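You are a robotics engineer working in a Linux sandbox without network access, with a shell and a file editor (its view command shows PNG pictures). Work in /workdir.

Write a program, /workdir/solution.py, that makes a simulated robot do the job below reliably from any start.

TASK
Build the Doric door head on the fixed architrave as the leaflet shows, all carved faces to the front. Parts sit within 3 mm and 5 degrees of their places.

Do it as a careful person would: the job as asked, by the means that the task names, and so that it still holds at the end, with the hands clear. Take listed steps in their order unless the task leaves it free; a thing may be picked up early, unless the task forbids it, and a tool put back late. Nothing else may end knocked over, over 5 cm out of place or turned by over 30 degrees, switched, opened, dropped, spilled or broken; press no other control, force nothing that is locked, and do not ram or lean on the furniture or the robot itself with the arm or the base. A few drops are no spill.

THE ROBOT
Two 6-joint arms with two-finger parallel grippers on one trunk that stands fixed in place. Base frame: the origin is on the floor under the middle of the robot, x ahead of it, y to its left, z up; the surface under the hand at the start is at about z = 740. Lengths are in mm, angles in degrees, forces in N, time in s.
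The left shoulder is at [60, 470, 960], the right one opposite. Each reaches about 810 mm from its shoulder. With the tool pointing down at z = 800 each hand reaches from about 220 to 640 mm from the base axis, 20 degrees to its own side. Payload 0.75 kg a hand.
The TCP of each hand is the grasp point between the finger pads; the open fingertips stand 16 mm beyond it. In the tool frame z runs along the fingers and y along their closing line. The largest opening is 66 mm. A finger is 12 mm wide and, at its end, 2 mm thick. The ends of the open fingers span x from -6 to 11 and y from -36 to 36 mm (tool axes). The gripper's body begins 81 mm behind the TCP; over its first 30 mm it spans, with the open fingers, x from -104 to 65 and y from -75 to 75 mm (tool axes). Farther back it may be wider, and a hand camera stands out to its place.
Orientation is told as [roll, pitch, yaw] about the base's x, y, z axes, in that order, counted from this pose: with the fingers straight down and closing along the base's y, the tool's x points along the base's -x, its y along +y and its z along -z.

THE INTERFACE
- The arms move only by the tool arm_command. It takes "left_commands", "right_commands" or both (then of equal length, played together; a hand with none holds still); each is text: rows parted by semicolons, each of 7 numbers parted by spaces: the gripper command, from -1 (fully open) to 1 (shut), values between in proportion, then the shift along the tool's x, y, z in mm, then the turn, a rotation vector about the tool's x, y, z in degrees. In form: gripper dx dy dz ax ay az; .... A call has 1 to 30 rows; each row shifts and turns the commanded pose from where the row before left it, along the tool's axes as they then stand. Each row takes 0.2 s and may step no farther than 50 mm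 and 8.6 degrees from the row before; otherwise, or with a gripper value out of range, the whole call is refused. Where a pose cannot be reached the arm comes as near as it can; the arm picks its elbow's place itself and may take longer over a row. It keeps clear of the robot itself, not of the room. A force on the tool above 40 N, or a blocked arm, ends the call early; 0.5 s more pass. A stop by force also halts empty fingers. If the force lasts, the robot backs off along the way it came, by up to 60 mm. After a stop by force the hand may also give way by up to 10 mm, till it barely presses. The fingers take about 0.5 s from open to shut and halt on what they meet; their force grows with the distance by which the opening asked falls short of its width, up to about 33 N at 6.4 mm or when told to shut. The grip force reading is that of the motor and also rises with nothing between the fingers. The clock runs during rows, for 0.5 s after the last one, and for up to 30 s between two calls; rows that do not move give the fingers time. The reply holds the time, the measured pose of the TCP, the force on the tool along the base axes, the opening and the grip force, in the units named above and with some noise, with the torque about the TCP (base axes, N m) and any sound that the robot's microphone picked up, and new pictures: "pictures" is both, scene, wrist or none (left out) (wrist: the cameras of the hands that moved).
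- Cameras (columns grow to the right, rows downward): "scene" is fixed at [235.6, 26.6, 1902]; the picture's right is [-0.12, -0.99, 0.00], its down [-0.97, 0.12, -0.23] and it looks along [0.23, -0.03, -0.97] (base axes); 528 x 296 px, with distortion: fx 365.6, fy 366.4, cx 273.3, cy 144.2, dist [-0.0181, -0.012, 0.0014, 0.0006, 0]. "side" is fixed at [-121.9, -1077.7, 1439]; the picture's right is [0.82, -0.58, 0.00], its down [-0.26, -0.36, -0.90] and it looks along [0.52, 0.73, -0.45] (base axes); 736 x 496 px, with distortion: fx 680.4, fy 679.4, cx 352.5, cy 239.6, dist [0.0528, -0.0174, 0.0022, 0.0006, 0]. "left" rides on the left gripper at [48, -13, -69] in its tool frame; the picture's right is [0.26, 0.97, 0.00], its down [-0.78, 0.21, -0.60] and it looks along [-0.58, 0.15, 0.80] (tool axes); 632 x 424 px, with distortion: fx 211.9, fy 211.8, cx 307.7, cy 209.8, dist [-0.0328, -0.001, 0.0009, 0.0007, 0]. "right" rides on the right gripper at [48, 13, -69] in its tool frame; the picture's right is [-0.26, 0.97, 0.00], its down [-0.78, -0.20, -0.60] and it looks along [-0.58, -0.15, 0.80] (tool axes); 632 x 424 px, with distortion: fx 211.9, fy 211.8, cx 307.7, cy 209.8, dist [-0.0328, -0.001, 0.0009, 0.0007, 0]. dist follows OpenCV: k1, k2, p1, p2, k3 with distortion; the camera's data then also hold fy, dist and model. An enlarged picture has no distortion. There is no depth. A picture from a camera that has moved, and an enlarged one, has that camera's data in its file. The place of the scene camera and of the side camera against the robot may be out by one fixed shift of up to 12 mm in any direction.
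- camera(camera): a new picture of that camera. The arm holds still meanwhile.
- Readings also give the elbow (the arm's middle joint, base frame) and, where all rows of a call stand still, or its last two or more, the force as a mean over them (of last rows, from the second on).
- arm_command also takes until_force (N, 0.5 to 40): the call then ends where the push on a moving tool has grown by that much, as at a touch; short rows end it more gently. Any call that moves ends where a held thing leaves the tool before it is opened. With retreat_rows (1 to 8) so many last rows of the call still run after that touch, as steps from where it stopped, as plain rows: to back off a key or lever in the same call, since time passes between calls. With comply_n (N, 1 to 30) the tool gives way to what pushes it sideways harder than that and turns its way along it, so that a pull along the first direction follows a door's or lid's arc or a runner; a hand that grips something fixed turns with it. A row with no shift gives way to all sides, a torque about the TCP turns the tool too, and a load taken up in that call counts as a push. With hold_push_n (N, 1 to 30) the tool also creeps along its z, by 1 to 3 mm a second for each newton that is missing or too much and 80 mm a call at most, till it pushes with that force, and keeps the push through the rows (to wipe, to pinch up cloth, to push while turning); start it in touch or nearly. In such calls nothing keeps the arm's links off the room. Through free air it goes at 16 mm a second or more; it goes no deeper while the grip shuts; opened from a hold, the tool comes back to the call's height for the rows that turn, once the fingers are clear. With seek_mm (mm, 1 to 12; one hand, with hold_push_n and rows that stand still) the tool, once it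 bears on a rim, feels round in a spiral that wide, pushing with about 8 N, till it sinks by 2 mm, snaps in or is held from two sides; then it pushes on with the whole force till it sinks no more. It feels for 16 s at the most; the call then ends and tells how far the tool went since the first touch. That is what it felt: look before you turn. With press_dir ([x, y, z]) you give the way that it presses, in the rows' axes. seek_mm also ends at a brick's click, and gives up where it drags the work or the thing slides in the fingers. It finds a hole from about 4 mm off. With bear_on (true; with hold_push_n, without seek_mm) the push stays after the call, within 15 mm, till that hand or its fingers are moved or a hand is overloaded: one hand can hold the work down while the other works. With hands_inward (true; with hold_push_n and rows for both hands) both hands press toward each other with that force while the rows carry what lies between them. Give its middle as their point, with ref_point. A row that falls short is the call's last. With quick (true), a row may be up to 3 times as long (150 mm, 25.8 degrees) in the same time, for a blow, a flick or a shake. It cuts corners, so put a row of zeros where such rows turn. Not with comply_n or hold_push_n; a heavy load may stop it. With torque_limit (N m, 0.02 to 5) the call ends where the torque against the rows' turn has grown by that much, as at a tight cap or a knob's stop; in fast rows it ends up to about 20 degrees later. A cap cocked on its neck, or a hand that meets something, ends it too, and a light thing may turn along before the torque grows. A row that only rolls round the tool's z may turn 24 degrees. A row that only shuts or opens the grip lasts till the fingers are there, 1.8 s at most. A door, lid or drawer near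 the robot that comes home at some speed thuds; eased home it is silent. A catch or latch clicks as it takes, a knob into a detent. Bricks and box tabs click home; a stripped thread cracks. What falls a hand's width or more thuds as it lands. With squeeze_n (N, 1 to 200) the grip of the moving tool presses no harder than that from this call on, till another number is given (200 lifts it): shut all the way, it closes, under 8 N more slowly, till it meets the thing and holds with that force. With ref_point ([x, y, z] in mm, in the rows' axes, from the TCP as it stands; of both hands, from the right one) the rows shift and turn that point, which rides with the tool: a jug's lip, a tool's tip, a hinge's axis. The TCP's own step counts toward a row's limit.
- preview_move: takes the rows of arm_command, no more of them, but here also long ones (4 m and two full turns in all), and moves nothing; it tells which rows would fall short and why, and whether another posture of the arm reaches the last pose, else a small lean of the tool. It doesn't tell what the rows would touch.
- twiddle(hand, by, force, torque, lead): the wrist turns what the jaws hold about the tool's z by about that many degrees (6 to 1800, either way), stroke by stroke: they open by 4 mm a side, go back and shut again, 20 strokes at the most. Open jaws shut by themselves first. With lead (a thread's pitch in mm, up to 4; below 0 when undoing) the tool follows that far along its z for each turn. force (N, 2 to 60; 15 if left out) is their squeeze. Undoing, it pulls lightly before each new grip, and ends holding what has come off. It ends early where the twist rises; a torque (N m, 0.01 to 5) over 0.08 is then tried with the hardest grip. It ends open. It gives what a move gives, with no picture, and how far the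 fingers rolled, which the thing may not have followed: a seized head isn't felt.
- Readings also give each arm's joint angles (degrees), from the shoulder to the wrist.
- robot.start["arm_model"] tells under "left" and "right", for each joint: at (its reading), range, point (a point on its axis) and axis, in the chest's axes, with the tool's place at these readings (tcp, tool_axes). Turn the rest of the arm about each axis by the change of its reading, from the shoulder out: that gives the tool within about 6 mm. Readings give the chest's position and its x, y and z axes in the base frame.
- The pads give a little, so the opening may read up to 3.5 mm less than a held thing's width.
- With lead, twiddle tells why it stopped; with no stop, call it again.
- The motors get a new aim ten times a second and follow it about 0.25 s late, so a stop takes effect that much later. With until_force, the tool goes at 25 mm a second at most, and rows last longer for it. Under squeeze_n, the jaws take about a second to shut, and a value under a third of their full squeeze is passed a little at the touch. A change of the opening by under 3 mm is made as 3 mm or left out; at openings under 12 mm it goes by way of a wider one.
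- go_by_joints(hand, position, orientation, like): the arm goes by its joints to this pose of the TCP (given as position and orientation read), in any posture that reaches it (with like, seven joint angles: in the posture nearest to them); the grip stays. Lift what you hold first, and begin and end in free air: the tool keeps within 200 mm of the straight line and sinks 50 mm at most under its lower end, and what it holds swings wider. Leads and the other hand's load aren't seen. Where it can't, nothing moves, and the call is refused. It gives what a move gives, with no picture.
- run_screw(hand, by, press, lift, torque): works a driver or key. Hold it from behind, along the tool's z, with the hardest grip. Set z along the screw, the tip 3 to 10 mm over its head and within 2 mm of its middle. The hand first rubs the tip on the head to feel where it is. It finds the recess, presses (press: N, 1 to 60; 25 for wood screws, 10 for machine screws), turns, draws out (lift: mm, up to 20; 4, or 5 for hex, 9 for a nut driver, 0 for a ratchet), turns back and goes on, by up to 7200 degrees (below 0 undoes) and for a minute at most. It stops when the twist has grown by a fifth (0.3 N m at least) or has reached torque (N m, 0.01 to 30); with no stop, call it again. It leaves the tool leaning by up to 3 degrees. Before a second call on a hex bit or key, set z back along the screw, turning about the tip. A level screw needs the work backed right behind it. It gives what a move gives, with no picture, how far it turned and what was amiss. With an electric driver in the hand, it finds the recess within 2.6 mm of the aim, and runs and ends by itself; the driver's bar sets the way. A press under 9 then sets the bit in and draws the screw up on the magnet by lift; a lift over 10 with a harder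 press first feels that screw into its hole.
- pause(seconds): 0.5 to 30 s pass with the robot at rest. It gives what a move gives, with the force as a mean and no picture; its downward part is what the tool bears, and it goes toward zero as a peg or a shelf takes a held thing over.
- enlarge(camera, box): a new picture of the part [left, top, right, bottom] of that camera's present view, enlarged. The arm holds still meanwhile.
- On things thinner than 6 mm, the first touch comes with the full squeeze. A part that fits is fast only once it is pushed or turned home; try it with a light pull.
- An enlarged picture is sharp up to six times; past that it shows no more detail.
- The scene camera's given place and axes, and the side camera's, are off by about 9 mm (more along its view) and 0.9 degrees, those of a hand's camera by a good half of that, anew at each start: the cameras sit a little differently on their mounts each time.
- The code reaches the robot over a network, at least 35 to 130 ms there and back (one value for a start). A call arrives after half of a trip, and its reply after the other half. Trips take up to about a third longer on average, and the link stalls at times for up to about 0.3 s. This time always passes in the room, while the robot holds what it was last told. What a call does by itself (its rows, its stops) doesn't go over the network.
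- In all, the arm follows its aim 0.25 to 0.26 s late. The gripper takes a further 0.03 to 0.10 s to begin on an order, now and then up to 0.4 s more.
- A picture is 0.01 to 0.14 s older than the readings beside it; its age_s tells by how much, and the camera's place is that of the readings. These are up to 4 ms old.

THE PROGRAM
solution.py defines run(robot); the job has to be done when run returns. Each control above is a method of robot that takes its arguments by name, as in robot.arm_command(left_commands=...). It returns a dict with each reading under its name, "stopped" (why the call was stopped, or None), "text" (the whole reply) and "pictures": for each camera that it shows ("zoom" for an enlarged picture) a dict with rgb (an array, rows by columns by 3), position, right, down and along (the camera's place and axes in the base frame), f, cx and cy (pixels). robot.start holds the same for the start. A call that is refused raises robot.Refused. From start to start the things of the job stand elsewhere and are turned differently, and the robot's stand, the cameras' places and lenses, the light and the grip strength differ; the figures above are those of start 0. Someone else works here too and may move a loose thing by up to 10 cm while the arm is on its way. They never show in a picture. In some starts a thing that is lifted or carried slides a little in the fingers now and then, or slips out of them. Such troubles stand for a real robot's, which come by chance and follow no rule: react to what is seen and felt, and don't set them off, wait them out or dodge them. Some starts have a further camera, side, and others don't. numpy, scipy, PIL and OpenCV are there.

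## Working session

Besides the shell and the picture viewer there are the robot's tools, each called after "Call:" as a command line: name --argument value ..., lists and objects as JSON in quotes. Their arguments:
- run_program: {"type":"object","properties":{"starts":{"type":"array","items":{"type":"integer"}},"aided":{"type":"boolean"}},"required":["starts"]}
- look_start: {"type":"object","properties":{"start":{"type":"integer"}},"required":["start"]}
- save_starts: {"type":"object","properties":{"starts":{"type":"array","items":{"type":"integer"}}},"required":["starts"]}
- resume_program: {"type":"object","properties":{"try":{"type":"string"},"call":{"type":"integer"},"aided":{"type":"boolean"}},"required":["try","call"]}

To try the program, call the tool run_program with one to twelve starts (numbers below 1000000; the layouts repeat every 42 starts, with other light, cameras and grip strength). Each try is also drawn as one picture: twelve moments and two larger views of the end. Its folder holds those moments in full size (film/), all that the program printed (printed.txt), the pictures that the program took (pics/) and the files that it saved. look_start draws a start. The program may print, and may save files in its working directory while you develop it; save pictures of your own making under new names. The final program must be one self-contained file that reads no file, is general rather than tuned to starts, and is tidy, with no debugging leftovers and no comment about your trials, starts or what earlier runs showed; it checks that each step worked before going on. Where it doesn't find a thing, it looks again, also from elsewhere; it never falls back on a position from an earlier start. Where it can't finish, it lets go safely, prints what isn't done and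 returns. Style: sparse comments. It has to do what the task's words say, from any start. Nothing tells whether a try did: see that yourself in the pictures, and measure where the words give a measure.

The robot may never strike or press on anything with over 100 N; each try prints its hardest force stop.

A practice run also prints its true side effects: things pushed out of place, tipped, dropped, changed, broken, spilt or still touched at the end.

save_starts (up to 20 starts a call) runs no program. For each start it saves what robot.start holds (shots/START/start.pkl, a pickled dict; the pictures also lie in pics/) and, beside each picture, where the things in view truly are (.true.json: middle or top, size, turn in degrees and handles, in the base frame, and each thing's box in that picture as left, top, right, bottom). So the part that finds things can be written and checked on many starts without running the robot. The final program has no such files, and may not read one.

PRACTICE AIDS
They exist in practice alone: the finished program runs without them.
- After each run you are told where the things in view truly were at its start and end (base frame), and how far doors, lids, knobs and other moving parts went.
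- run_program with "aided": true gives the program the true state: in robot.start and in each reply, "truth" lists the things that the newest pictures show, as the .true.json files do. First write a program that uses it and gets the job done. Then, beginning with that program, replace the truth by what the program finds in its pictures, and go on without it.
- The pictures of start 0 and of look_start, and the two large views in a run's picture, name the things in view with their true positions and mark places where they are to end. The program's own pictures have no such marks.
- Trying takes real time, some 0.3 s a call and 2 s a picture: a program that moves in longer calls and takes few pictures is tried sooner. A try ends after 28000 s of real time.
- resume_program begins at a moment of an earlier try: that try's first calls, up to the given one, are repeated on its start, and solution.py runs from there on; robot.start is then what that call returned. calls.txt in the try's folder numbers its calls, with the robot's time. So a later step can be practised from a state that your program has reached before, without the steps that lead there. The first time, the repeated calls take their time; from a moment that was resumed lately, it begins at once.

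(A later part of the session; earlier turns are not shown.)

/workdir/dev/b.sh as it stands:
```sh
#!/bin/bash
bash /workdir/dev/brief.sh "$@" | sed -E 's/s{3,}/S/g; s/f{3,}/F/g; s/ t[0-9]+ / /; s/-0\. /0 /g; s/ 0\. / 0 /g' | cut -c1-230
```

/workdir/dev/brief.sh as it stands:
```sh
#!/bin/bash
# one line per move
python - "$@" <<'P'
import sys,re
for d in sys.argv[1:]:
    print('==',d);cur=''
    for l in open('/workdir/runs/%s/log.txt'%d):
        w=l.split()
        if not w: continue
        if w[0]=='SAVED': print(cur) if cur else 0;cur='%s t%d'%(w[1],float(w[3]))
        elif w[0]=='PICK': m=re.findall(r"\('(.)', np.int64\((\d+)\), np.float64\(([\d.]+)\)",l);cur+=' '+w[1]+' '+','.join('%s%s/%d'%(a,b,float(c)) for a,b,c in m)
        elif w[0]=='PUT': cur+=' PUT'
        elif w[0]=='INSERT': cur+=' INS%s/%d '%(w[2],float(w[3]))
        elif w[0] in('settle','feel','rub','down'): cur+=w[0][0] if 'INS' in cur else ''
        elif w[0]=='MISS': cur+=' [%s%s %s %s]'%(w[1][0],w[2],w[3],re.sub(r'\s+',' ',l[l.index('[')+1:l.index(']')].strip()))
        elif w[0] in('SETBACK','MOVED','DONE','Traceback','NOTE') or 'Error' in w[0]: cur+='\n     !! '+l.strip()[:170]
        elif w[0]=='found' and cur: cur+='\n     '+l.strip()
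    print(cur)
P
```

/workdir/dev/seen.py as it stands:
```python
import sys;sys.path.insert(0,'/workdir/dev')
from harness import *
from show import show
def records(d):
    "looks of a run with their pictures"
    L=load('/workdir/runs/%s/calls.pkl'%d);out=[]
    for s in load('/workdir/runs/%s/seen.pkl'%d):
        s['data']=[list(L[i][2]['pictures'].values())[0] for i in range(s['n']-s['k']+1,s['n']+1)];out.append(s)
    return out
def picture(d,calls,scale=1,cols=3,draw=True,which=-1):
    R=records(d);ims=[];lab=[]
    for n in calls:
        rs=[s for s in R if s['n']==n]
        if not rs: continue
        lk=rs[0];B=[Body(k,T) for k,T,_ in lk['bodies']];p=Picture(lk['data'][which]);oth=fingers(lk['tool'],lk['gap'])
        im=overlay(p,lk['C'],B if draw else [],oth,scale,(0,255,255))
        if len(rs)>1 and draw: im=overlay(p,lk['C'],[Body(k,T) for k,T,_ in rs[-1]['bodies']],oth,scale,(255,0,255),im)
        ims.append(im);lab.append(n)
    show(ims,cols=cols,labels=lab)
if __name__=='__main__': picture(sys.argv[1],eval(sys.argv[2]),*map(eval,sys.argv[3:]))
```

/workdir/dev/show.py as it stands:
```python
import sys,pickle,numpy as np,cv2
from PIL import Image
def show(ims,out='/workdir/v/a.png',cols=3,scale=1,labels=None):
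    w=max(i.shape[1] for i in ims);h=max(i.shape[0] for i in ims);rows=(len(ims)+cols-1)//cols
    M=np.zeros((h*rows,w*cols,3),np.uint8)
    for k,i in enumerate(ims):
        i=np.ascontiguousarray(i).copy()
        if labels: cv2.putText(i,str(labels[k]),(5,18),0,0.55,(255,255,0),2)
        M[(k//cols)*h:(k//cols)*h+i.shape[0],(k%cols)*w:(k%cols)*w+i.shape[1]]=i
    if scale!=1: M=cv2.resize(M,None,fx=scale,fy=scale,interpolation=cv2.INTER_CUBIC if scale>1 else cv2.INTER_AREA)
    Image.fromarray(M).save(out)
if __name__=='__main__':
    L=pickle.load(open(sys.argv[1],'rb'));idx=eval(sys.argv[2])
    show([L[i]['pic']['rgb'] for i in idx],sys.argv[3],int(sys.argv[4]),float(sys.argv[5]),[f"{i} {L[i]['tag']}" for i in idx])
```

Call:
run_program --starts '[7,8,9,10,11,12]'

```text
start 7: the program ran to its end; ended at 785 s after 565 calls; force stops 0; side effects: none; picture: runs/022_start7/film.png
truly, at the start (base frame, mm): grooved triglyph middle [366.0, -300.0, 779.0], turned -114.0 degrees; grooved triglyph middle [407.0, -430.0, 779.0], turned -125.0 degrees; grooved triglyph middle [520.0, -333.0, 779.0], turned -76.0 degrees; grooved triglyph middle [572.0, -466.0, 779.0], turned -99.0 degrees; rosette panel middle [613.0, -293.0, 773.0], turned -83.0 degrees; rosette panel middle [643.0, -474.0, 773.0], turned -63.0 degrees; rosette panel middle [694.0, -272.0, 773.0], turned -85.0 degrees; slotted dentil band middle [697.0, 251.0, 762.0], turned -4.0 degrees; dovetailed dentil middle [332.0, 66.0, 751.0], turned -105.0 degrees; dovetailed dentil middle [477.0, 182.0, 751.0], turned -89.0 degrees; dovetailed dentil middle [464.0, 114.0, 751.0], turned -66.0 degrees; dovetailed dentil middle [406.0, 9.0, 751.0], turned -90.0 degrees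; dovetailed dentil middle [478.0, -58.0, 751.0], turned -65.0 degrees; dovetailed dentil middle [510.0, 12.0, 751.0], turned -63.0 degrees; dovetailed dentil middle [454.0, -136.0, 751.0], turned -97.0 degrees; dovetailed dentil middle [357.0, -165.0, 751.0], turned -120.0 degrees
truly, at the end (base frame, mm): grooved triglyph middle [570.0, 151.0, 837.0], turned -91.0 degrees; grooved triglyph middle [570.0, -77.0, 837.0], turned -90.0 degrees; grooved triglyph middle [570.0, 37.0, 837.0], turned -90.0 degrees; grooved triglyph middle [570.0, -191.0, 837.0], turned -89.0 degrees; rosette panel middle [570.0, -20.0, 831.0], turned -90.0 degrees; rosette panel middle [570.0, -134.0, 831.0], turned -90.0 degrees; rosette panel middle [676.0, -68.0, 777.0], turned -56.0 degrees; slotted dentil band middle [697.0, 251.0, 762.0], turned -4.0 degrees; dovetailed dentil middle [332.0, 66.0, 751.0], turned -105.0 degrees; dovetailed dentil middle [477.0, 182.0, 751.0], turned -89.0 degrees; dovetailed dentil middle [464.0, 114.0, 751.0], turned -66.0 degrees; dovetailed dentil middle [406.0, 9.0, 751.0], turned -90.0 degrees; dovetailed dentil middle [478.0, -58.0, 751.0], turned -65.0 degrees; dovetailed dentil middle [510.0, 12.0, 751.0], turned -63.0 degrees; dovetailed dentil middle [454.0, -136.0, 751.0], turned -97.0 degrees; dovetailed dentil middle [357.0, -165.0, 751.0], turned -120.0 degrees
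Setback: the panel is not seen in its seat
Setback: the panel cannot be seated as it is held
Setback: the panel cannot be seated as it is held
Setback: no grasp is found for a panel
Setback: no grasp is found for a panel
Setback: no grasp is found for a panel
Setback: no grasp is found for a panel
Setback: no grasp is found for a panel
Setback: no grasp is found for a panel
Setback: no grasp is found for a panel
Setback: no grasp is found for a panel
Setback: no grasp is found for a panel
Setback: no grasp is found for a panel

start 8: the program ran to its end; ended at 1225 s after 820 calls; force stops 1, the hardest at 40 N; side effects: none; picture: runs/022_start8/film.png
truly, at the start (base frame, mm): grooved triglyph middle [439.0, -295.0, 779.0], turned -99.0 degrees; grooved triglyph middle [422.0, -452.0, 779.0], turned -73.0 degrees; grooved triglyph middle [519.0, -289.0, 779.0], turned -114.0 degrees; grooved triglyph middle [517.0, -375.0, 779.0], turned -94.0 degrees; rosette panel middle [623.0, -289.0, 773.0], turned -105.0 degrees; rosette panel middle [612.0, -434.0, 773.0], turned -78.0 degrees; rosette panel middle [697.0, -302.0, 773.0], turned -98.0 degrees; slotted dentil band middle [739.0, 228.0, 762.0], turned -4.0 degrees; dovetailed dentil middle [360.0, 171.0, 751.0], turned -50.0 degrees; dovetailed dentil middle [488.0, 184.0, 751.0], turned -116.0 degrees; dovetailed dentil middle [457.0, 131.0, 751.0], turned -59.0 degrees; dovetailed dentil middle [503.0, -91.0, 751.0], turned -85.0 degrees; dovetailed dentil middle [412.0, -44.0, 751.0], turned -111.0 degrees; dovetailed dentil middle [509.0, -3.0, 751.0], turned -80.0 degrees; dovetailed dentil middle [332.0, -39.0, 751.0], turned -71.0 degrees; dovetailed dentil middle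 [372.0, -225.0, 751.0], turned -113.0 degrees
truly, at the end (base frame, mm): grooved triglyph middle [570.0, -191.0, 837.0], turned -90.0 degrees; grooved triglyph middle [570.0, 151.0, 837.0], turned -90.0 degrees; grooved triglyph middle [570.0, -77.0, 837.0], turned -90.0 degrees; grooved triglyph middle [570.0, 37.0, 837.0], turned -90.0 degrees; rosette panel middle [570.0, -135.0, 831.0], turned -90.0 degrees; rosette panel middle [571.0, 94.0, 831.0], turned -90.0 degrees; rosette panel middle [571.0, -20.0, 831.0], turned -90.0 degrees; slotted dentil band middle [569.0, -20.0, 886.0], turned -90.0 degrees; dovetailed dentil middle [543.0, 155.0, 888.0], turned -90.0 degrees; dovetailed dentil middle [543.0, 105.0, 888.0], turned -90.0 degrees; dovetailed dentil middle [543.0, 55.0, 888.0], turned -90.0 degrees; dovetailed dentil middle [544.0, -95.0, 888.0], turned -90.0 degrees; dovetailed dentil middle [543.0, 5.0, 888.0], turned -90.0 degrees; dovetailed dentil middle [543.0, -45.0, 888.0], turned -89.0 degrees; dovetailed dentil middle [544.0, -145.0, 888.0], turned -90.0 degrees; dovetailed dentil middle [544.0, -195.0, 888.0], turned -90.0 degrees
Setback: a move was stopped: stopped in row 8 (left hand): the held thing left the tool; the commanded pose is now the measured one
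Setback: a move was stopped: stopped in row 3 (left hand): the force on the tool passed its limit at 40 N (the readings are from after the stop); the commanded pose is now the measured one
The door head is built.

start 9: the program ran to its end; ended at 1169 s after 849 calls; force stops 0; side effects: none; picture: runs/022_start9/film.png
truly, at the start (base frame, mm): grooved triglyph middle [355.0, -290.0, 779.0], turned -98.0 degrees; grooved triglyph middle [461.0, -457.0, 779.0], turned -106.0 degrees; grooved triglyph middle [544.0, -304.0, 779.0], turned -117.0 degrees; grooved triglyph middle [465.0, -314.0, 779.0], turned -97.0 degrees; rosette panel middle [641.0, -302.0, 773.0], turned -59.0 degrees; rosette panel middle [604.0, -436.0, 773.0], turned -96.0 degrees; rosette panel middle [707.0, -405.0, 773.0], turned -76.0 degrees; slotted dentil band middle [712.0, 261.0, 762.0], turned -3.0 degrees; dovetailed dentil middle [464.0, 231.0, 751.0], turned -83.0 degrees; dovetailed dentil middle [513.0, 78.0, 751.0], turned -107.0 degrees; dovetailed dentil middle [513.0, 160.0, 751.0], turned -63.0 degrees; dovetailed dentil middle [514.0, -14.0, 751.0], turned -70.0 degrees; dovetailed dentil middle [454.0, 64.0, 751.0], turned -62.0 degrees; dovetailed dentil middle [441.0, -44.0, 751.0], turned -57.0 degrees; dovetailed dentil middle [377.0, -71.0, 751.0], turned -71.0 degrees; dovetailed dentil middle [498.0, -150.0, 751.0], turned -72.0 degrees
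truly, at the end (base frame, mm): grooved triglyph middle [570.0, -77.0, 837.0], turned -90.0 degrees; grooved triglyph middle [570.0, 151.0, 837.0], turned -90.0 degrees; grooved triglyph middle [570.0, 37.0, 837.0], turned -90.0 degrees; grooved triglyph middle [570.0, -191.0, 837.0], turned -90.0 degrees; rosette panel middle [570.0, -134.0, 831.0], turned -90.0 degrees; rosette panel middle [571.0, -20.0, 831.0], turned -90.0 degrees; rosette panel middle [571.0, 94.0, 831.0], turned -90.0 degrees; slotted dentil band middle [570.0, -19.0, 886.0], turned -90.0 degrees; dovetailed dentil middle [544.0, 106.0, 888.0], turned -90.0 degrees; dovetailed dentil middle [544.0, 55.0, 888.0], turned -90.0 degrees; dovetailed dentil middle [544.0, 6.0, 888.0], turned -90.0 degrees; dovetailed dentil middle [215.0, -45.0, 751.0], turned -87.0 degrees; dovetailed dentil middle [544.0, 156.0, 888.0], turned -90.0 degrees; dovetailed dentil middle [544.0, -194.0, 888.0], turned -90.0 degrees; dovetailed dentil middle [544.0, -144.0, 888.0], turned -90.0 degrees; dovetailed dentil middle [544.0, -44.0, 888.0], turned -90.0 degrees
Setback: the triglyph is not where it was
Setback: a move was stopped: stopped in row 4 (right hand): the held thing left the tool; the commanded pose is now the measured one
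Setback: the dentil is not seen in its seat
Setback: no grasp is found for a dentil
Setback: no grasp is found for a dentil
Setback: no grasp is found for a dentil
Setback: no grasp is found for a dentil
Setback: no grasp is found for a dentil
Setback: no grasp is found for a dentil
Setback: no grasp is found for a dentil
Setback: no grasp is found for a dentil
Setback: no grasp is found for a dentil
Setback: no grasp is found for a dentil

start 10: the program ran to its end; ended at 1281 s after 823 calls; force stops 0; side effects: none; picture: runs/022_start10/film.png
truly, at the start (base frame, mm): grooved triglyph middle [431.0, -307.0, 779.0], turned -110.0 degrees; grooved triglyph middle [423.0, -429.0, 779.0], turned -79.0 degrees; grooved triglyph middle [550.0, -314.0, 779.0], turned -81.0 degrees; grooved triglyph middle [521.0, -421.0, 779.0], turned -106.0 degrees; rosette panel middle [633.0, -327.0, 773.0], turned -83.0 degrees; rosette panel middle [606.0, -457.0, 773.0], turned -81.0 degrees; rosette panel middle [717.0, -363.0, 773.0], turned -89.0 degrees; slotted dentil band middle [699.0, 240.0, 762.0], turned -5.0 degrees; dovetailed dentil middle [440.0, 187.0, 751.0], turned -98.0 degrees; dovetailed dentil middle [503.0, 81.0, 751.0], turned -62.0 degrees; dovetailed dentil middle [508.0, -12.0, 751.0], turned -69.0 degrees; dovetailed dentil middle [444.0, 49.0, 751.0], turned -106.0 degrees; dovetailed dentil middle [505.0, -120.0, 751.0], turned -109.0 degrees; dovetailed dentil middle [381.0, -72.0, 751.0], turned -106.0 degrees; dovetailed dentil middle [430.0, -168.0, 751.0], turned -82.0 degrees; dovetailed dentil middle [493.0, -196.0, 751.0], turned -105.0 degrees
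truly, at the end (base frame, mm): grooved triglyph middle [570.0, -77.0, 837.0], turned -90.0 degrees; grooved triglyph middle [570.0, 37.0, 837.0], turned -90.0 degrees; grooved triglyph middle [570.0, -191.0, 837.0], turned -90.0 degrees; grooved triglyph middle [570.0, 151.0, 837.0], turned -90.0 degrees; rosette panel middle [570.0, -20.0, 831.0], turned -90.0 degrees; rosette panel middle [570.0, -134.0, 831.0], turned -90.0 degrees; rosette panel middle [570.0, 94.0, 831.0], turned -90.0 degrees; slotted dentil band middle [569.0, -19.0, 886.0], turned -90.0 degrees; dovetailed dentil middle [543.0, 156.0, 888.0], turned -90.0 degrees; dovetailed dentil middle [543.0, 56.0, 888.0], turned -90.0 degrees; dovetailed dentil middle [543.0, -44.0, 888.0], turned -90.0 degrees; dovetailed dentil middle [543.0, 106.0, 888.0], turned -90.0 degrees; dovetailed dentil middle [543.0, 6.0, 888.0], turned -90.0 degrees; dovetailed dentil middle [543.0, -194.0, 888.0], turned -90.0 degrees; dovetailed dentil middle [543.0, -144.0, 888.0], turned -90.0 degrees; dovetailed dentil middle [543.0, -94.0, 888.0], turned -90.0 degrees
Setback: the crown is not seated
The door head is built.

start 11: the program ran to its end; ended at 1392 s after 937 calls; force stops 0; side effects: none; picture: runs/022_start11/film.png
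truly, at the start (base frame, mm): grooved triglyph middle [372.0, -324.0, 779.0], turned -103.0 degrees; grooved triglyph middle [393.0, -446.0, 779.0], turned -67.0 degrees; grooved triglyph middle [443.0, -344.0, 779.0], turned -117.0 degrees; grooved triglyph middle [479.0, -428.0, 779.0], turned -103.0 degrees; rosette panel middle [616.0, -321.0, 773.0], turned -119.0 degrees; rosette panel middle [685.0, -464.0, 773.0], turned -66.0 degrees; rosette panel middle [687.0, -321.0, 773.0], turned -99.0 degrees; slotted dentil band middle [703.0, 218.0, 762.0], turned -10.0 degrees; dovetailed dentil middle [365.0, 129.0, 751.0], turned -70.0 degrees; dovetailed dentil middle [451.0, 159.0, 751.0], turned -112.0 degrees; dovetailed dentil middle [408.0, 66.0, 751.0], turned -127.0 degrees; dovetailed dentil middle [508.0, 39.0, 751.0], turned -91.0 degrees; dovetailed dentil middle [498.0, -14.0, 751.0], turned -107.0 degrees; dovetailed dentil middle [394.0, 4.0, 751.0], turned -64.0 degrees; dovetailed dentil middle [375.0, -81.0, 751.0], turned -108.0 degrees; dovetailed dentil middle [402.0, -232.0, 751.0], turned -116.0 degrees
truly, at the end (base frame, mm): grooved triglyph middle [570.0, 37.0, 837.0], turned -90.0 degrees; grooved triglyph middle [570.0, 151.0, 837.0], turned -90.0 degrees; grooved triglyph middle [570.0, -77.0, 837.0], turned -90.0 degrees; grooved triglyph middle [570.0, -191.0, 837.0], turned -90.0 degrees; rosette panel middle [570.0, -135.0, 831.0], turned -90.0 degrees; rosette panel middle [570.0, 94.0, 831.0], turned -90.0 degrees; rosette panel middle [570.0, -21.0, 831.0], turned -90.0 degrees; slotted dentil band middle [568.0, -20.0, 886.0], turned -90.0 degrees; dovetailed dentil middle [543.0, -45.0, 888.0], turned -90.0 degrees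; dovetailed dentil middle [543.0, 105.0, 888.0], turned -90.0 degrees; dovetailed dentil middle [543.0, 155.0, 888.0], turned -90.0 degrees; dovetailed dentil middle [543.0, 55.0, 888.0], turned -90.0 degrees; dovetailed dentil middle [543.0, 5.0, 888.0], turned -90.0 degrees; dovetailed dentil middle [543.0, -95.0, 888.0], turned -90.0 degrees; dovetailed dentil middle [543.0, -195.0, 888.0], turned -90.0 degrees; dovetailed dentil middle [543.0, -145.0, 888.0], turned -90.0 degrees
Setback: the dentil is not where it was
Setback: the dentil cannot be seated as it is held
Setback: the dentil is not seated
Setback: a move was stopped: stopped in row 22 (left hand): the held thing left the tool; the commanded pose is now the measured one
Setback: the crown is not seated
The door head is built.

start 12: the program ran to its end; ended at 1155 s after 753 calls; force stops 0; side effects: none; picture: runs/022_start12/film.png
truly, at the start (base frame, mm): grooved triglyph middle [384.0, -230.0, 779.0], turned -109.0 degrees; grooved triglyph middle [381.0, -361.0, 779.0], turned -57.0 degrees; grooved triglyph middle [523.0, -328.0, 779.0], turned -74.0 degrees; grooved triglyph middle [575.0, -428.0, 779.0], turned -83.0 degrees; rosette panel middle [617.0, -304.0, 773.0], turned -70.0 degrees; rosette panel middle [653.0, -408.0, 773.0], turned -87.0 degrees; rosette panel middle [679.0, -290.0, 773.0], turned -90.0 degrees; slotted dentil band middle [612.0, 246.0, 762.0], turned -1.0 degrees; dovetailed dentil middle [361.0, 64.0, 751.0], turned -86.0 degrees; dovetailed dentil middle [511.0, 63.0, 751.0], turned -111.0 degrees; dovetailed dentil middle [443.0, 116.0, 751.0], turned -66.0 degrees; dovetailed dentil middle [448.0, 50.0, 751.0], turned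 -87.0 degrees; dovetailed dentil middle [413.0, -53.0, 751.0], turned -98.0 degrees; dovetailed dentil middle [490.0, -81.0, 751.0], turned -106.0 degrees; dovetailed dentil middle [343.0, -83.0, 751.0], turned -116.0 degrees; dovetailed dentil middle [487.0, -223.0, 751.0], turned -120.0 degrees
truly, at the end (base frame, mm): grooved triglyph middle [570.0, -77.0, 837.0], turned -90.0 degrees; grooved triglyph middle [570.0, 151.0, 837.0], turned -90.0 degrees; grooved triglyph middle [570.0, -191.0, 837.0], turned -90.0 degrees; grooved triglyph middle [570.0, 37.0, 837.0], turned -90.0 degrees; rosette panel middle [570.0, -134.0, 831.0], turned -90.0 degrees; rosette panel middle [570.0, -20.0, 831.0], turned -90.0 degrees; rosette panel middle [570.0, 94.0, 831.0], turned -90.0 degrees; slotted dentil band middle [569.0, -21.0, 886.0], turned -90.0 degrees; dovetailed dentil middle [543.0, -96.0, 888.0], turned -90.0 degrees; dovetailed dentil middle [543.0, 54.0, 888.0], turned -90.0 degrees; dovetailed dentil middle [543.0, 154.0, 888.0], turned -90.0 degrees; dovetailed dentil middle [543.0, 104.0, 888.0], turned -90.0 degrees; dovetailed dentil middle [543.0, -146.0, 888.0], turned -90.0 degrees; dovetailed dentil middle [543.0, 4.0, 888.0], turned -90.0 degrees; dovetailed dentil middle [543.0, -196.0, 888.0], turned -90.0 degrees; dovetailed dentil middle [543.0, -46.0, 888.0], turned -90.0 degrees
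Setback: the dentil is not seated
The door head is built.
```

```bash
cd /workdir; bash dev/b.sh 022_start7 022_start9 | grep -v "no grasp" | grep -v "^[0-9]* t[0-9]*$"; for s in 8 10 11 12; do bash dev/b.sh 022_start$s | grep -B1 -A1 "==\|!!\|corona\|crown" | grep -v "^--"; done
```

```text
== 022_start7
50 triglyph r223/40 INS3/0 Sffd [t3 0.44 0.4 0.1 -0.2 0 -0.1 -0.4]
75 triglyph r7/52 INS2/0 SFd [t2 0.46 -0.4 -0.7 0.2 -0.1 -0.2 -0.1]
103 triglyph r289/40 PUT
119 triglyph l7/52 INS0/0 SFd [t0 0.52 -0.2 -0.4 0.2 -0.1 -0.3 -0.5]
147 triglyph r289/40 PUT
163 triglyph l9/52 INS1/0 ssffd [t1 0.53 0.1 -0.2 0.1 0 -0.3 -0.1]
186 panel r237/33 INS1/28 SFd [p1 0.52 0 -0.9 1. -0.4 0 0.2]
215 panel r549/33 INS2/28 SFrddrdrdr [p2 0.15 0 0 0 0. 0 0.] [p2 0.17 0 0. 0 0. 0 0.] [p2 0.2 1.8 -1.5 48.5 0 2. -0.7]
     !! SETBACK 262 the panel is not seen in its seat
281 panel r517/33
     !! SETBACK 293 the panel cannot be seated as it is held PUT
321 panel r169/33
     !! SETBACK 332 the panel cannot be seated as it is held PUT
     found panel 0.64 [671.4 -65.5 776.9] [ 106.9   34.4 -106.8]
360 panel r239/33 INS2/28 SFrd [p2 0.48 0 -0.7 1.2 -0.4 -0.5 0.6]
     !! DONE stopped
== 022_start9
49 triglyph r223/40
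     !! SETBACK 52 the triglyph is not where it was
     found triglyph 0.43 [ 463.3 -265.2  779. ] [ 0   0  -97.8]
     found panel 0.2 [ 723.2 -427.5  772.5] [  0   0  -77.5]
69 triglyph r7/52 INS3/0 ssffd [t3 0.46 0.3 0.3 -0.2 -0.1 -0.2 -0.3]
90 triglyph r7/52 INS2/0 ssFd [t2 0.45 -0.2 0.1 0 -0.1 -0.2 0.2]
116 triglyph r1/52 PUT
     !! SETBACK 124 in row 4 (right hand): the held thing left the tool; the commanded pose is now the measured one
     found triglyph 0.3 [ 399.5 -484.   760. ] [ 71.8 -65.2 -65.2]
     found panel 0.2 [ 723.2 -427.5  772.5] [  0   0  -77.5]
144 triglyph r18/52
147 triglyph r127/52 PUT
163 triglyph r135/52 PUT
179 triglyph l354/40 INS0/0 SFd [t0 0.5 0.4 0 -0.3 -0.1 0 -0.]
207 triglyph r217/40 PUT
224 triglyph l9/52 INS1/0 SFd [t1 0.53 0.3 -0.1 0.1 -0.1 -0.1 -0.1]
251 panel r243/33 INS1/36 SFd [p1 0.54 -0.3 -0.5 1.3 -0.7 0.6 0.4]
279 panel r533/33 INS2/20 SFd [p2 0.47 -0.2 -0.8 1.3 -0.7 0.4 0.2]
311 panel r795/61 PUT
330 panel l198/33 INS0/20 SFd [p0 0.51 -1.2 0.7 1. 0.6 0.5 -0.6]
360 [p0 0.49 -0.1 -0.1 0 0.1 0.4 0.7] [p1 0.46 0 0.1 0.3 0 -0.4 -0.6] [p2 0.49 -0.2 -0.1 0.1 0 0. 0.8]
368 band l160/42 PUT
386 band l12/42,r185/42 INS0/0 SFd [b0 0.63 0.3 -0.9 -0.2 -0.1 -0.1 -0.] [b0 0.55 0.9 0.2 -0.2 -0.1 0.1 0.1]
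423 dentil r33/28 INS7/0 Sffd [d7 0.36 -0.5 0.4 2. 0.5 -2.8 0.1]
447 dentil l33/28 INS1/0 ssffd [d1 0.37 -0.9 -0.5 2.2 -0.2 -3.1 0.4] [d1 0.5 0.5 -0.4 -2.2 -0.7 2.9 0.] [d1 0.4 -0.2 -0.8 0.2 -1. -2.8 -0.4]
475 dentil r33/28 INS6/0 SFd [d6 0.42 0.9 -0.7 -1.7 0 -1. -0.8]
503 dentil l35/28 INS0/0 Sffd [d0 0.33 1. -0.3 -1.5 -0.1 -1.1 -0.2]
527 dentil l45/28 INS3/0 SFd [d3 0.43 0.9 -0.8 0.1 -1.1 -3.3 -0.6]
553 dentil r43/28 INS4/0 SFr INS4/0 Sffddrd INS4/0 Sffddrd [d4 0.14 0 0 0. 0 0. 0.] [d4 0.19 0 0 0 0 0. 0.] [d4 0.17 0 0. 0 0. 0 0.]
     !! SETBACK 619 the dentil is not seen in its seat
     found dentil 0.27 [236.2 -60.2 751.1] [ 129.6 -125.    0 ]
636 dentil l47/28 INS2/0 SFd [d2 0.39 0.2 -0.1 0.2 -1. -2.9 -0.1]
664 dentil r41/28 INS4/0 Sffd [d4 0.42 1.8 0.5 -1.4 0.6 -1.4 0.1] [d4 0.4 1.2 0.6 -2.2 1. 2.8 -0.1] [d4 0.34 0.1 0.2 0.2 0.6 -3.1 -0.5]
     !! DONE stopped
== 022_start8
47 triglyph r223/40 INS3/0 ssffd [t3 0.59 0.1 0.1 0.1 0.3 0 0.1]
112 triglyph l282/40
     !! SETBACK 123 in row 8 (left hand): the held thing left the tool; the commanded pose is now the measured one
     found triglyph 0.53 [364.9   5.2 766. ] [-69.6 -69.1 -69.6]
297 panel l198/33 INS0/20 Sf
     !! SETBACK 318 in row 3 (left hand): the force on the tool passed its limit at 40 N (the readings are from after the stop); t PUT
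344 panel l70/33 INS0/28 SFrd [p0 0.57 0.6 0.3 0.8 0.3 0.1 0.2]
681 [d0 0.35 -0.2 0 -0.3 0.1 -2.7 0.1] [d2 0.48 0.3 -0.4 -2. -0.1 2.1 -1.] [d1 0.46 0.7 -0.1 -2.8 -1.5 3.3 0.2] [d3 0.4 1.3 -0.5 -1.4 1.4 0.2 -0.3] [d1 0.46 0.4 -0.5 -2.6 -1.1 3.4 0.1] [d1 0.4 -0.6 -0.8 0.2 -1. -3. -0.4] [d4 0.38 
694 corona l166/58 PUT
713 corona l16/58,r183/58 INS0/0 SFd [c0 0.51 -0.6 1.2 1.4 -0.1 -0.1 0.2] [c0 0.57 1. -0.6 0.3 0.1 -0.3 0.2]
757 crown l164/57 PUT
776 crown l16/57,r183/57 INS0/0 SFd [c0 0.51 0 1.5 0.9 -0.1 0.4 0.] [c0 0.61 1.3 -0.2 0.8 0.1 0 0.1]
     !! DONE {'triglyph': 0, 'panel': 0, 'band': 0, 'dentil': 0, 'corona': 0, 'crown': 0}
820 t1224
== 022_start10
50 triglyph r223/40 INS3/0 SFrd [t3 0.58 0.1 0.1 -0.2 0.3 -0.2 -0.1]
599 [d0 0.41 1.1 0.4 -1.6 -0.6 -0.6 -0.9] [d2 0.37 1.2 0 -1.4 0.1 -0.8 -0.3] [d1 0.41 1.6 0.7 -1.9 -0.1 0.4 0.1] [d3 0.38 0.3 0.7 -0.8 1.1 -1.6 0.3] [d1 0.42 0.8 0.1 -2.1 0.1 1.9 0.2] [d7 0.43 0.7 0.4 -1.3 1.2 -0.2 0.1] [d4 0.4 0.
610 corona l164/58 PUT
631 corona l16/58,r183/58 INS0/0 SFd [c0 0.55 -0.1 1.2 1.2 0 0.3 -0.] [c0 0.56 0.2 -0.4 0.2 0.2 -0.3 -0.1]
672 crown l172/57 PUT
691 crown l16/57,r183/57 INS0/0 SFddrdrdr [c0 0.48 0.5 2.1 2.3 0.1 0.1 -0.1] [c0 0.56 -0.1 0.1 2.2 1.5 0.6 0.1] [c0 0.42 -2.7 -0.4 0.2 -0.1 -1.5 -0.3] [c0 0.45 -1.4 1.6 -0.7 -0.1 1. -0.2] [c0 0.34 -3.7 -3. 0.8 0.3 -0.5 0.9] [c0 0.
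     !! SETBACK 752 the crown is not seated
771 crown l6/57,r193/57 INS0/0 SFd [c0 0.44 1.3 1.6 1.2 -0.1 1. 0.2] [c0 0.33 1.3 0.3 0.8 0.5 -0.2 0.2] [c0 0.37 -2.5 -0.2 0 -0.1 -1. -0.1] [c0 0.44 0 1.4 -1.1 0 1.8 0.]
     !! DONE {'triglyph': 0, 'panel': 0, 'band': 0, 'dentil': 0, 'corona': 0, 'crown': 0}
823 t1280
== 022_start11
46 triglyph r7/52 INS2/0 SFd [t2 0.42 -0.3 -0.3 0.3 0 -0.2 0.]
449 dentil r33/28
     !! SETBACK 453 the dentil is not where it was
     found dentil 0.4 [428.9  72.6 751.1] [  0    0  -39.1]
494 dentil r45/28
     !! SETBACK 505 the dentil cannot be seated as it is held PUT
529 dentil r27/28 INS7/0 SFd [d7 0.34 0.4 -0.8 -1.4 0.1 -0.2 -0.7]
667 [d1 0.42 1.1 -0.1 -2.5 -0.6 3.2 -0.4] [d3 0.37 1.2 -0.6 -1.4 1.1 -0.1 0.4] [d0 0.36 0.6 0 -2.5 -1.8 2.7 -0.6] [d2 0.45 0.2 -0.3 -2.2 0.4 3.3 -0.2] [d1 0.39 0.6 -0.5 -2.6 -0.4 3.7 -0.4] [d1 0.36 1.5 0.7 -2.6 -1. 2.7 -0.2]
     !! SETBACK 676 the dentil is not seated
691 dentil l37/28 INS1/0 SFd [d1 0.36 0.8 0 -2.4 0 -0.7 -0.3] [d1 0.46 0 -0.3 -1.7 -0.2 2.5 0.1]
721 [d1 0.39 0.2 0 -1.9 -0.2 2.7 -0.4] [d3 0.36 0.2 0.2 -1.3 1.4 0.6 0.6] [d0 0.33 0.3 0.2 -2.7 -1. 2.9 -0.5] [d2 0.44 0.4 -0.1 -2.3 0.5 3.3 -0.2] [d0 0.43 0.6 -0.3 -2.7 -0.3 3.8 -0.3] [d0 0.32 0.9 0.7 -1.9 -2.3 1.7 0.1] [d2 0.39 
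737 corona l168/58 PUT
755 corona l14/58,r183/58 INS0/0 SFd [c0 0.58 1. 0.8 0.8 -0.2 0.1 -0.3] [c0 0.51 0.3 -1. 0.2 0 -0.2 -0.4]
793 crown l172/57 PUT
     !! SETBACK 804 in row 22 (left hand): the held thing left the tool; the commanded pose is now the measured one
     found crown 0.75 [334.8 -30.5 752.9] [  0    0  -91.2]
822 crown l14/57,r185/57 INS0/0 SFrd [c0 0.54 1.5 2.3 2.5 -0.1 0.3 -0.2] [c0 0.51 0.6 -0.3 0.8 0.2 0.4 -0.2] [c0 0.34 -3.5 -0.7 0.3 0.1 -0.6 0.3] [c0 0.2 -7.4 3.2 -2.8 -0.2 -2.6 -0.7] [c0 0.29 -4.7 2.1 0.4 0.1 -1.2 0.8] [c0 0.37 -
     !! SETBACK 883 the crown is not seated
898 crown l4/57,r195/57 INS0/0 SFd [c0 0.43 0.9 1.8 0.6 -0.1 0.5 -0.] [c0 0.33 0.4 -0.3 0.3 -0.1 0 -0.2]
     !! DONE {'triglyph': 0, 'panel': 0, 'band': 0, 'dentil': 0, 'corona': 0, 'crown': 0}
937 t1391
== 022_start12
44 triglyph r5/52 INS3/0 Sffd [t3 0.48 0.1 0.1 -0.1 -0.1 -0.2 0.1]
578 [d3 0.42 1. -0.9 -0.9 0.7 0.4 0.] [d0 0.34 0.6 0 -0.7 0.2 -2.4 -0.4] [d2 0.43 0.4 -0.8 -1.9 -0.4 1.9 -0.7] [d1 0.41 1. -0.3 -2.1 -0.5 1.4 -0.9] [d1 0.46 0.6 -0.8 -3. -0.6 4.6 -0.7] [d1 0.37 1.3 0.2 -2.9 -1.2 3.1 -0.3]
     !! SETBACK 587 the dentil is not seated
600 dentil l35/28 INS1/0 SFdd [d1 0.38 1.4 -0.4 -1.5 -0.3 -0.6 -0.5]
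628 [d3 0.42 1. -0.9 -0.9 1. 0.2 0.1] [d0 0.33 0.2 -0.1 -0.6 -0.3 -2. -0.2] [d2 0.42 -0.1 -0.6 -1.8 -0.2 1.9 -0.6] [d1 0.43 0.4 -0.1 -2.2 -0.2 2.7 -0.7] [d4 0.34 1.8 0.4 -1.3 -0.4 -1. 0.2] [d6 0.47 0.3 -0.2 -1.8 0.7 0.5 -0.7] [d7 
635 corona l168/58 PUT
653 corona l14/58,r183/58 INS0/0 SFd [c0 0.61 0.1 0.6 0.2 -0.2 -0.1 0.] [c0 0.58 0.7 -1.1 1. 0.2 -0.1 -0.]
691 crown l168/57 PUT
709 crown l14/57,r183/57 INS0/0 SFd [c0 0.58 1.2 0.9 0.6 -0.1 0.2 -0.] [c0 0.56 0.9 -0.8 0.5 0 0.2 -0.]
     !! DONE {'triglyph': 0, 'panel': 0, 'band': 0, 'dentil': 0, 'corona': 0, 'crown': 0}
753 t1154
```

View /workdir/runs/022_start10/film.png

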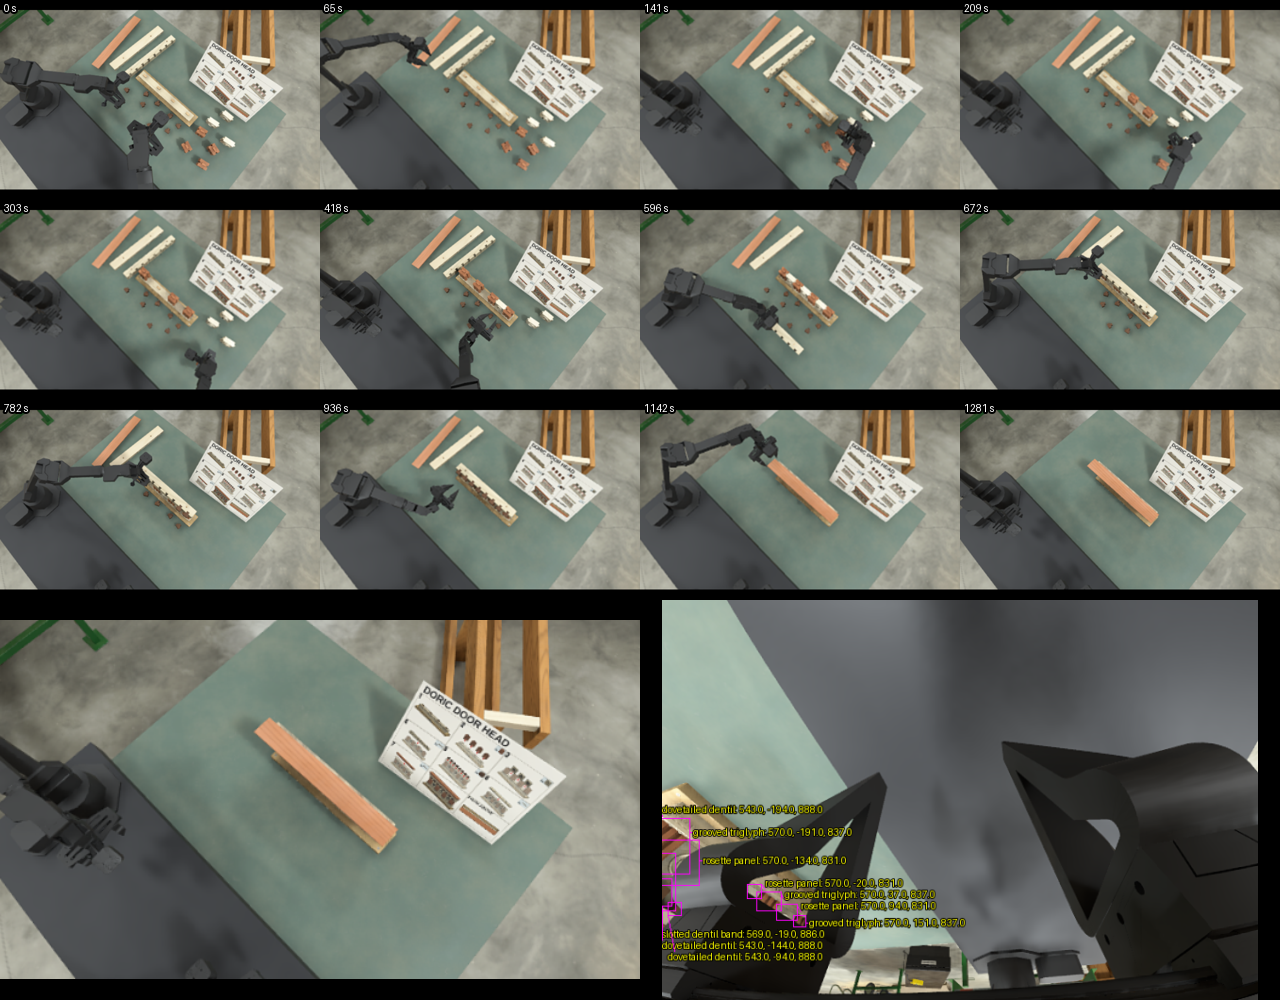

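```bash
cd /workdir; awk '/SAVED 215/,/SETBACK 262/' runs/022_start7/log.txt | grep -v "look\|settle" | cut -c1-130 | head -44; python dev/seen.py 022_start7 "[$(awk '/SAVED 215/,/SETBACK 262/' runs/022_start7/log.txt | grep '#' | awk '{print $2}' | paste -sd,)]" 0.8 3
```

```text
SAVED 215 t 392.3 real 300.54 cpu 50.98
PLAN panel 2 10.74 20.18 5.69 5.05 False
PICK panel [ 688.5 -270.1  772.5] [('r', np.int64(549), np.float64(33.0), array([ 0. ,  0.6, 42. ]), array([ 0.4,  0.7, -0.6]))]
   # 218
  refit panel 0.47 320 [ 0.5 -0.   0.3 -0.1 -0.   0.3]
  gaps [32.5]
   # 224
  refit panel 0.48 328 [ 2.6  5.4 -0.2 -0.   0.7  2.2]
   # 228
  refit panel 0.45 324 [ 0.  -0.2 -0.3 -0.6  0.   0.4]
  refit panel 0.47 790 [ 0.   0.1  0.2  0.2 -0.  -0.2]
INSERT panel 2 28
   # 232
  refit panel 0.44 325 [-0.1 -0.1 -0.1  0.1 -0.   0.1]
  refit panel 0.48 791 [ 0.   0.2  0.1 -0.1  0.  -0.1]
   feel r [-1.1  0.6 -5.  -0.1 -0.   0.1]
   feel r [-1.2 -1.5  0.9 -0.6 -0.4 -0.2]
   feel r [-0.1 -0.4  1.2 -0.3 -0.3 -0.6]
   feel r [ 0.1 -0.1  1.4 -0.2 -0.5 -0.6]
   feel r [ 0.1  0.1  1.5 -0.1 -0.4 -0.7]
   feel r [ 0.1  0.3  1.6  0.  -0.4 -0.9]
   feel r [-0.1 -0.1  1.6 -0.1 -0.6 -0.6]
   rub [array([ 0. ,  0.2,  2.8, -0.1, -0.7, -0.3])]
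   # 244
  refit panel 0.42 296 [ 0.2  0.2  0.5  4.2 -0.9 -1.4]
  refit panel 0.45 622 [-0.1 -0.1  0.3  0.6 -0.1  0. ]
   in [array([-1. , -3.3,  1.8, -4.9,  0.2,  0.5])]
   down [array([ -6.1,   4.2, -46.5,  -1.5,   0.4,   1.5])]
   down [array([ -7.1,   3.4, -44.8,  -1.5,   0.4,   1.5])]
   rub [array([-6.7,  3.4, 21.4, -1.5,  0.1,  1.9])]
   down [array([ -8. ,   2.5, -43.8,  -1.7,   0.7,   1.6])]
   rub [array([-7.5,  2.3, 22.2, -2. ,  0.6,  2.1])]
   down [array([ -8.1,   1.8, -43. ,  -1.9,   0.7,   1.7])]
   rub [array([-7.5,  1.9, 23. , -2.1,  0.5,  1.9])]
   # 255
  refit panel 0.15 165 [ 0.6 -0.7  7.8  0.2  0.9 -0.3]
  MISS panel 2 0.15 [ 0. -0.  0.  0.  0.  0.]
   # 259
  refit panel 0.17 223 [ 1.2 -2.3  6.4  0.1  0.2 -0.1]
  MISS panel 2 0.17 [0. 0. 0. 0. 0. 0.]
   # 262
  refit panel 0.21 201 [ 0.5 -1.3 48.9  0.2 -0.2  0.3]
  refit panel 0.2 610 [ 2.5 -0.3 -0.5 -0.2  2.2 -1.1]
  MISS panel 2 0.2 [ 1.8 -1.5 48.5  0.   2.  -0.7]
```

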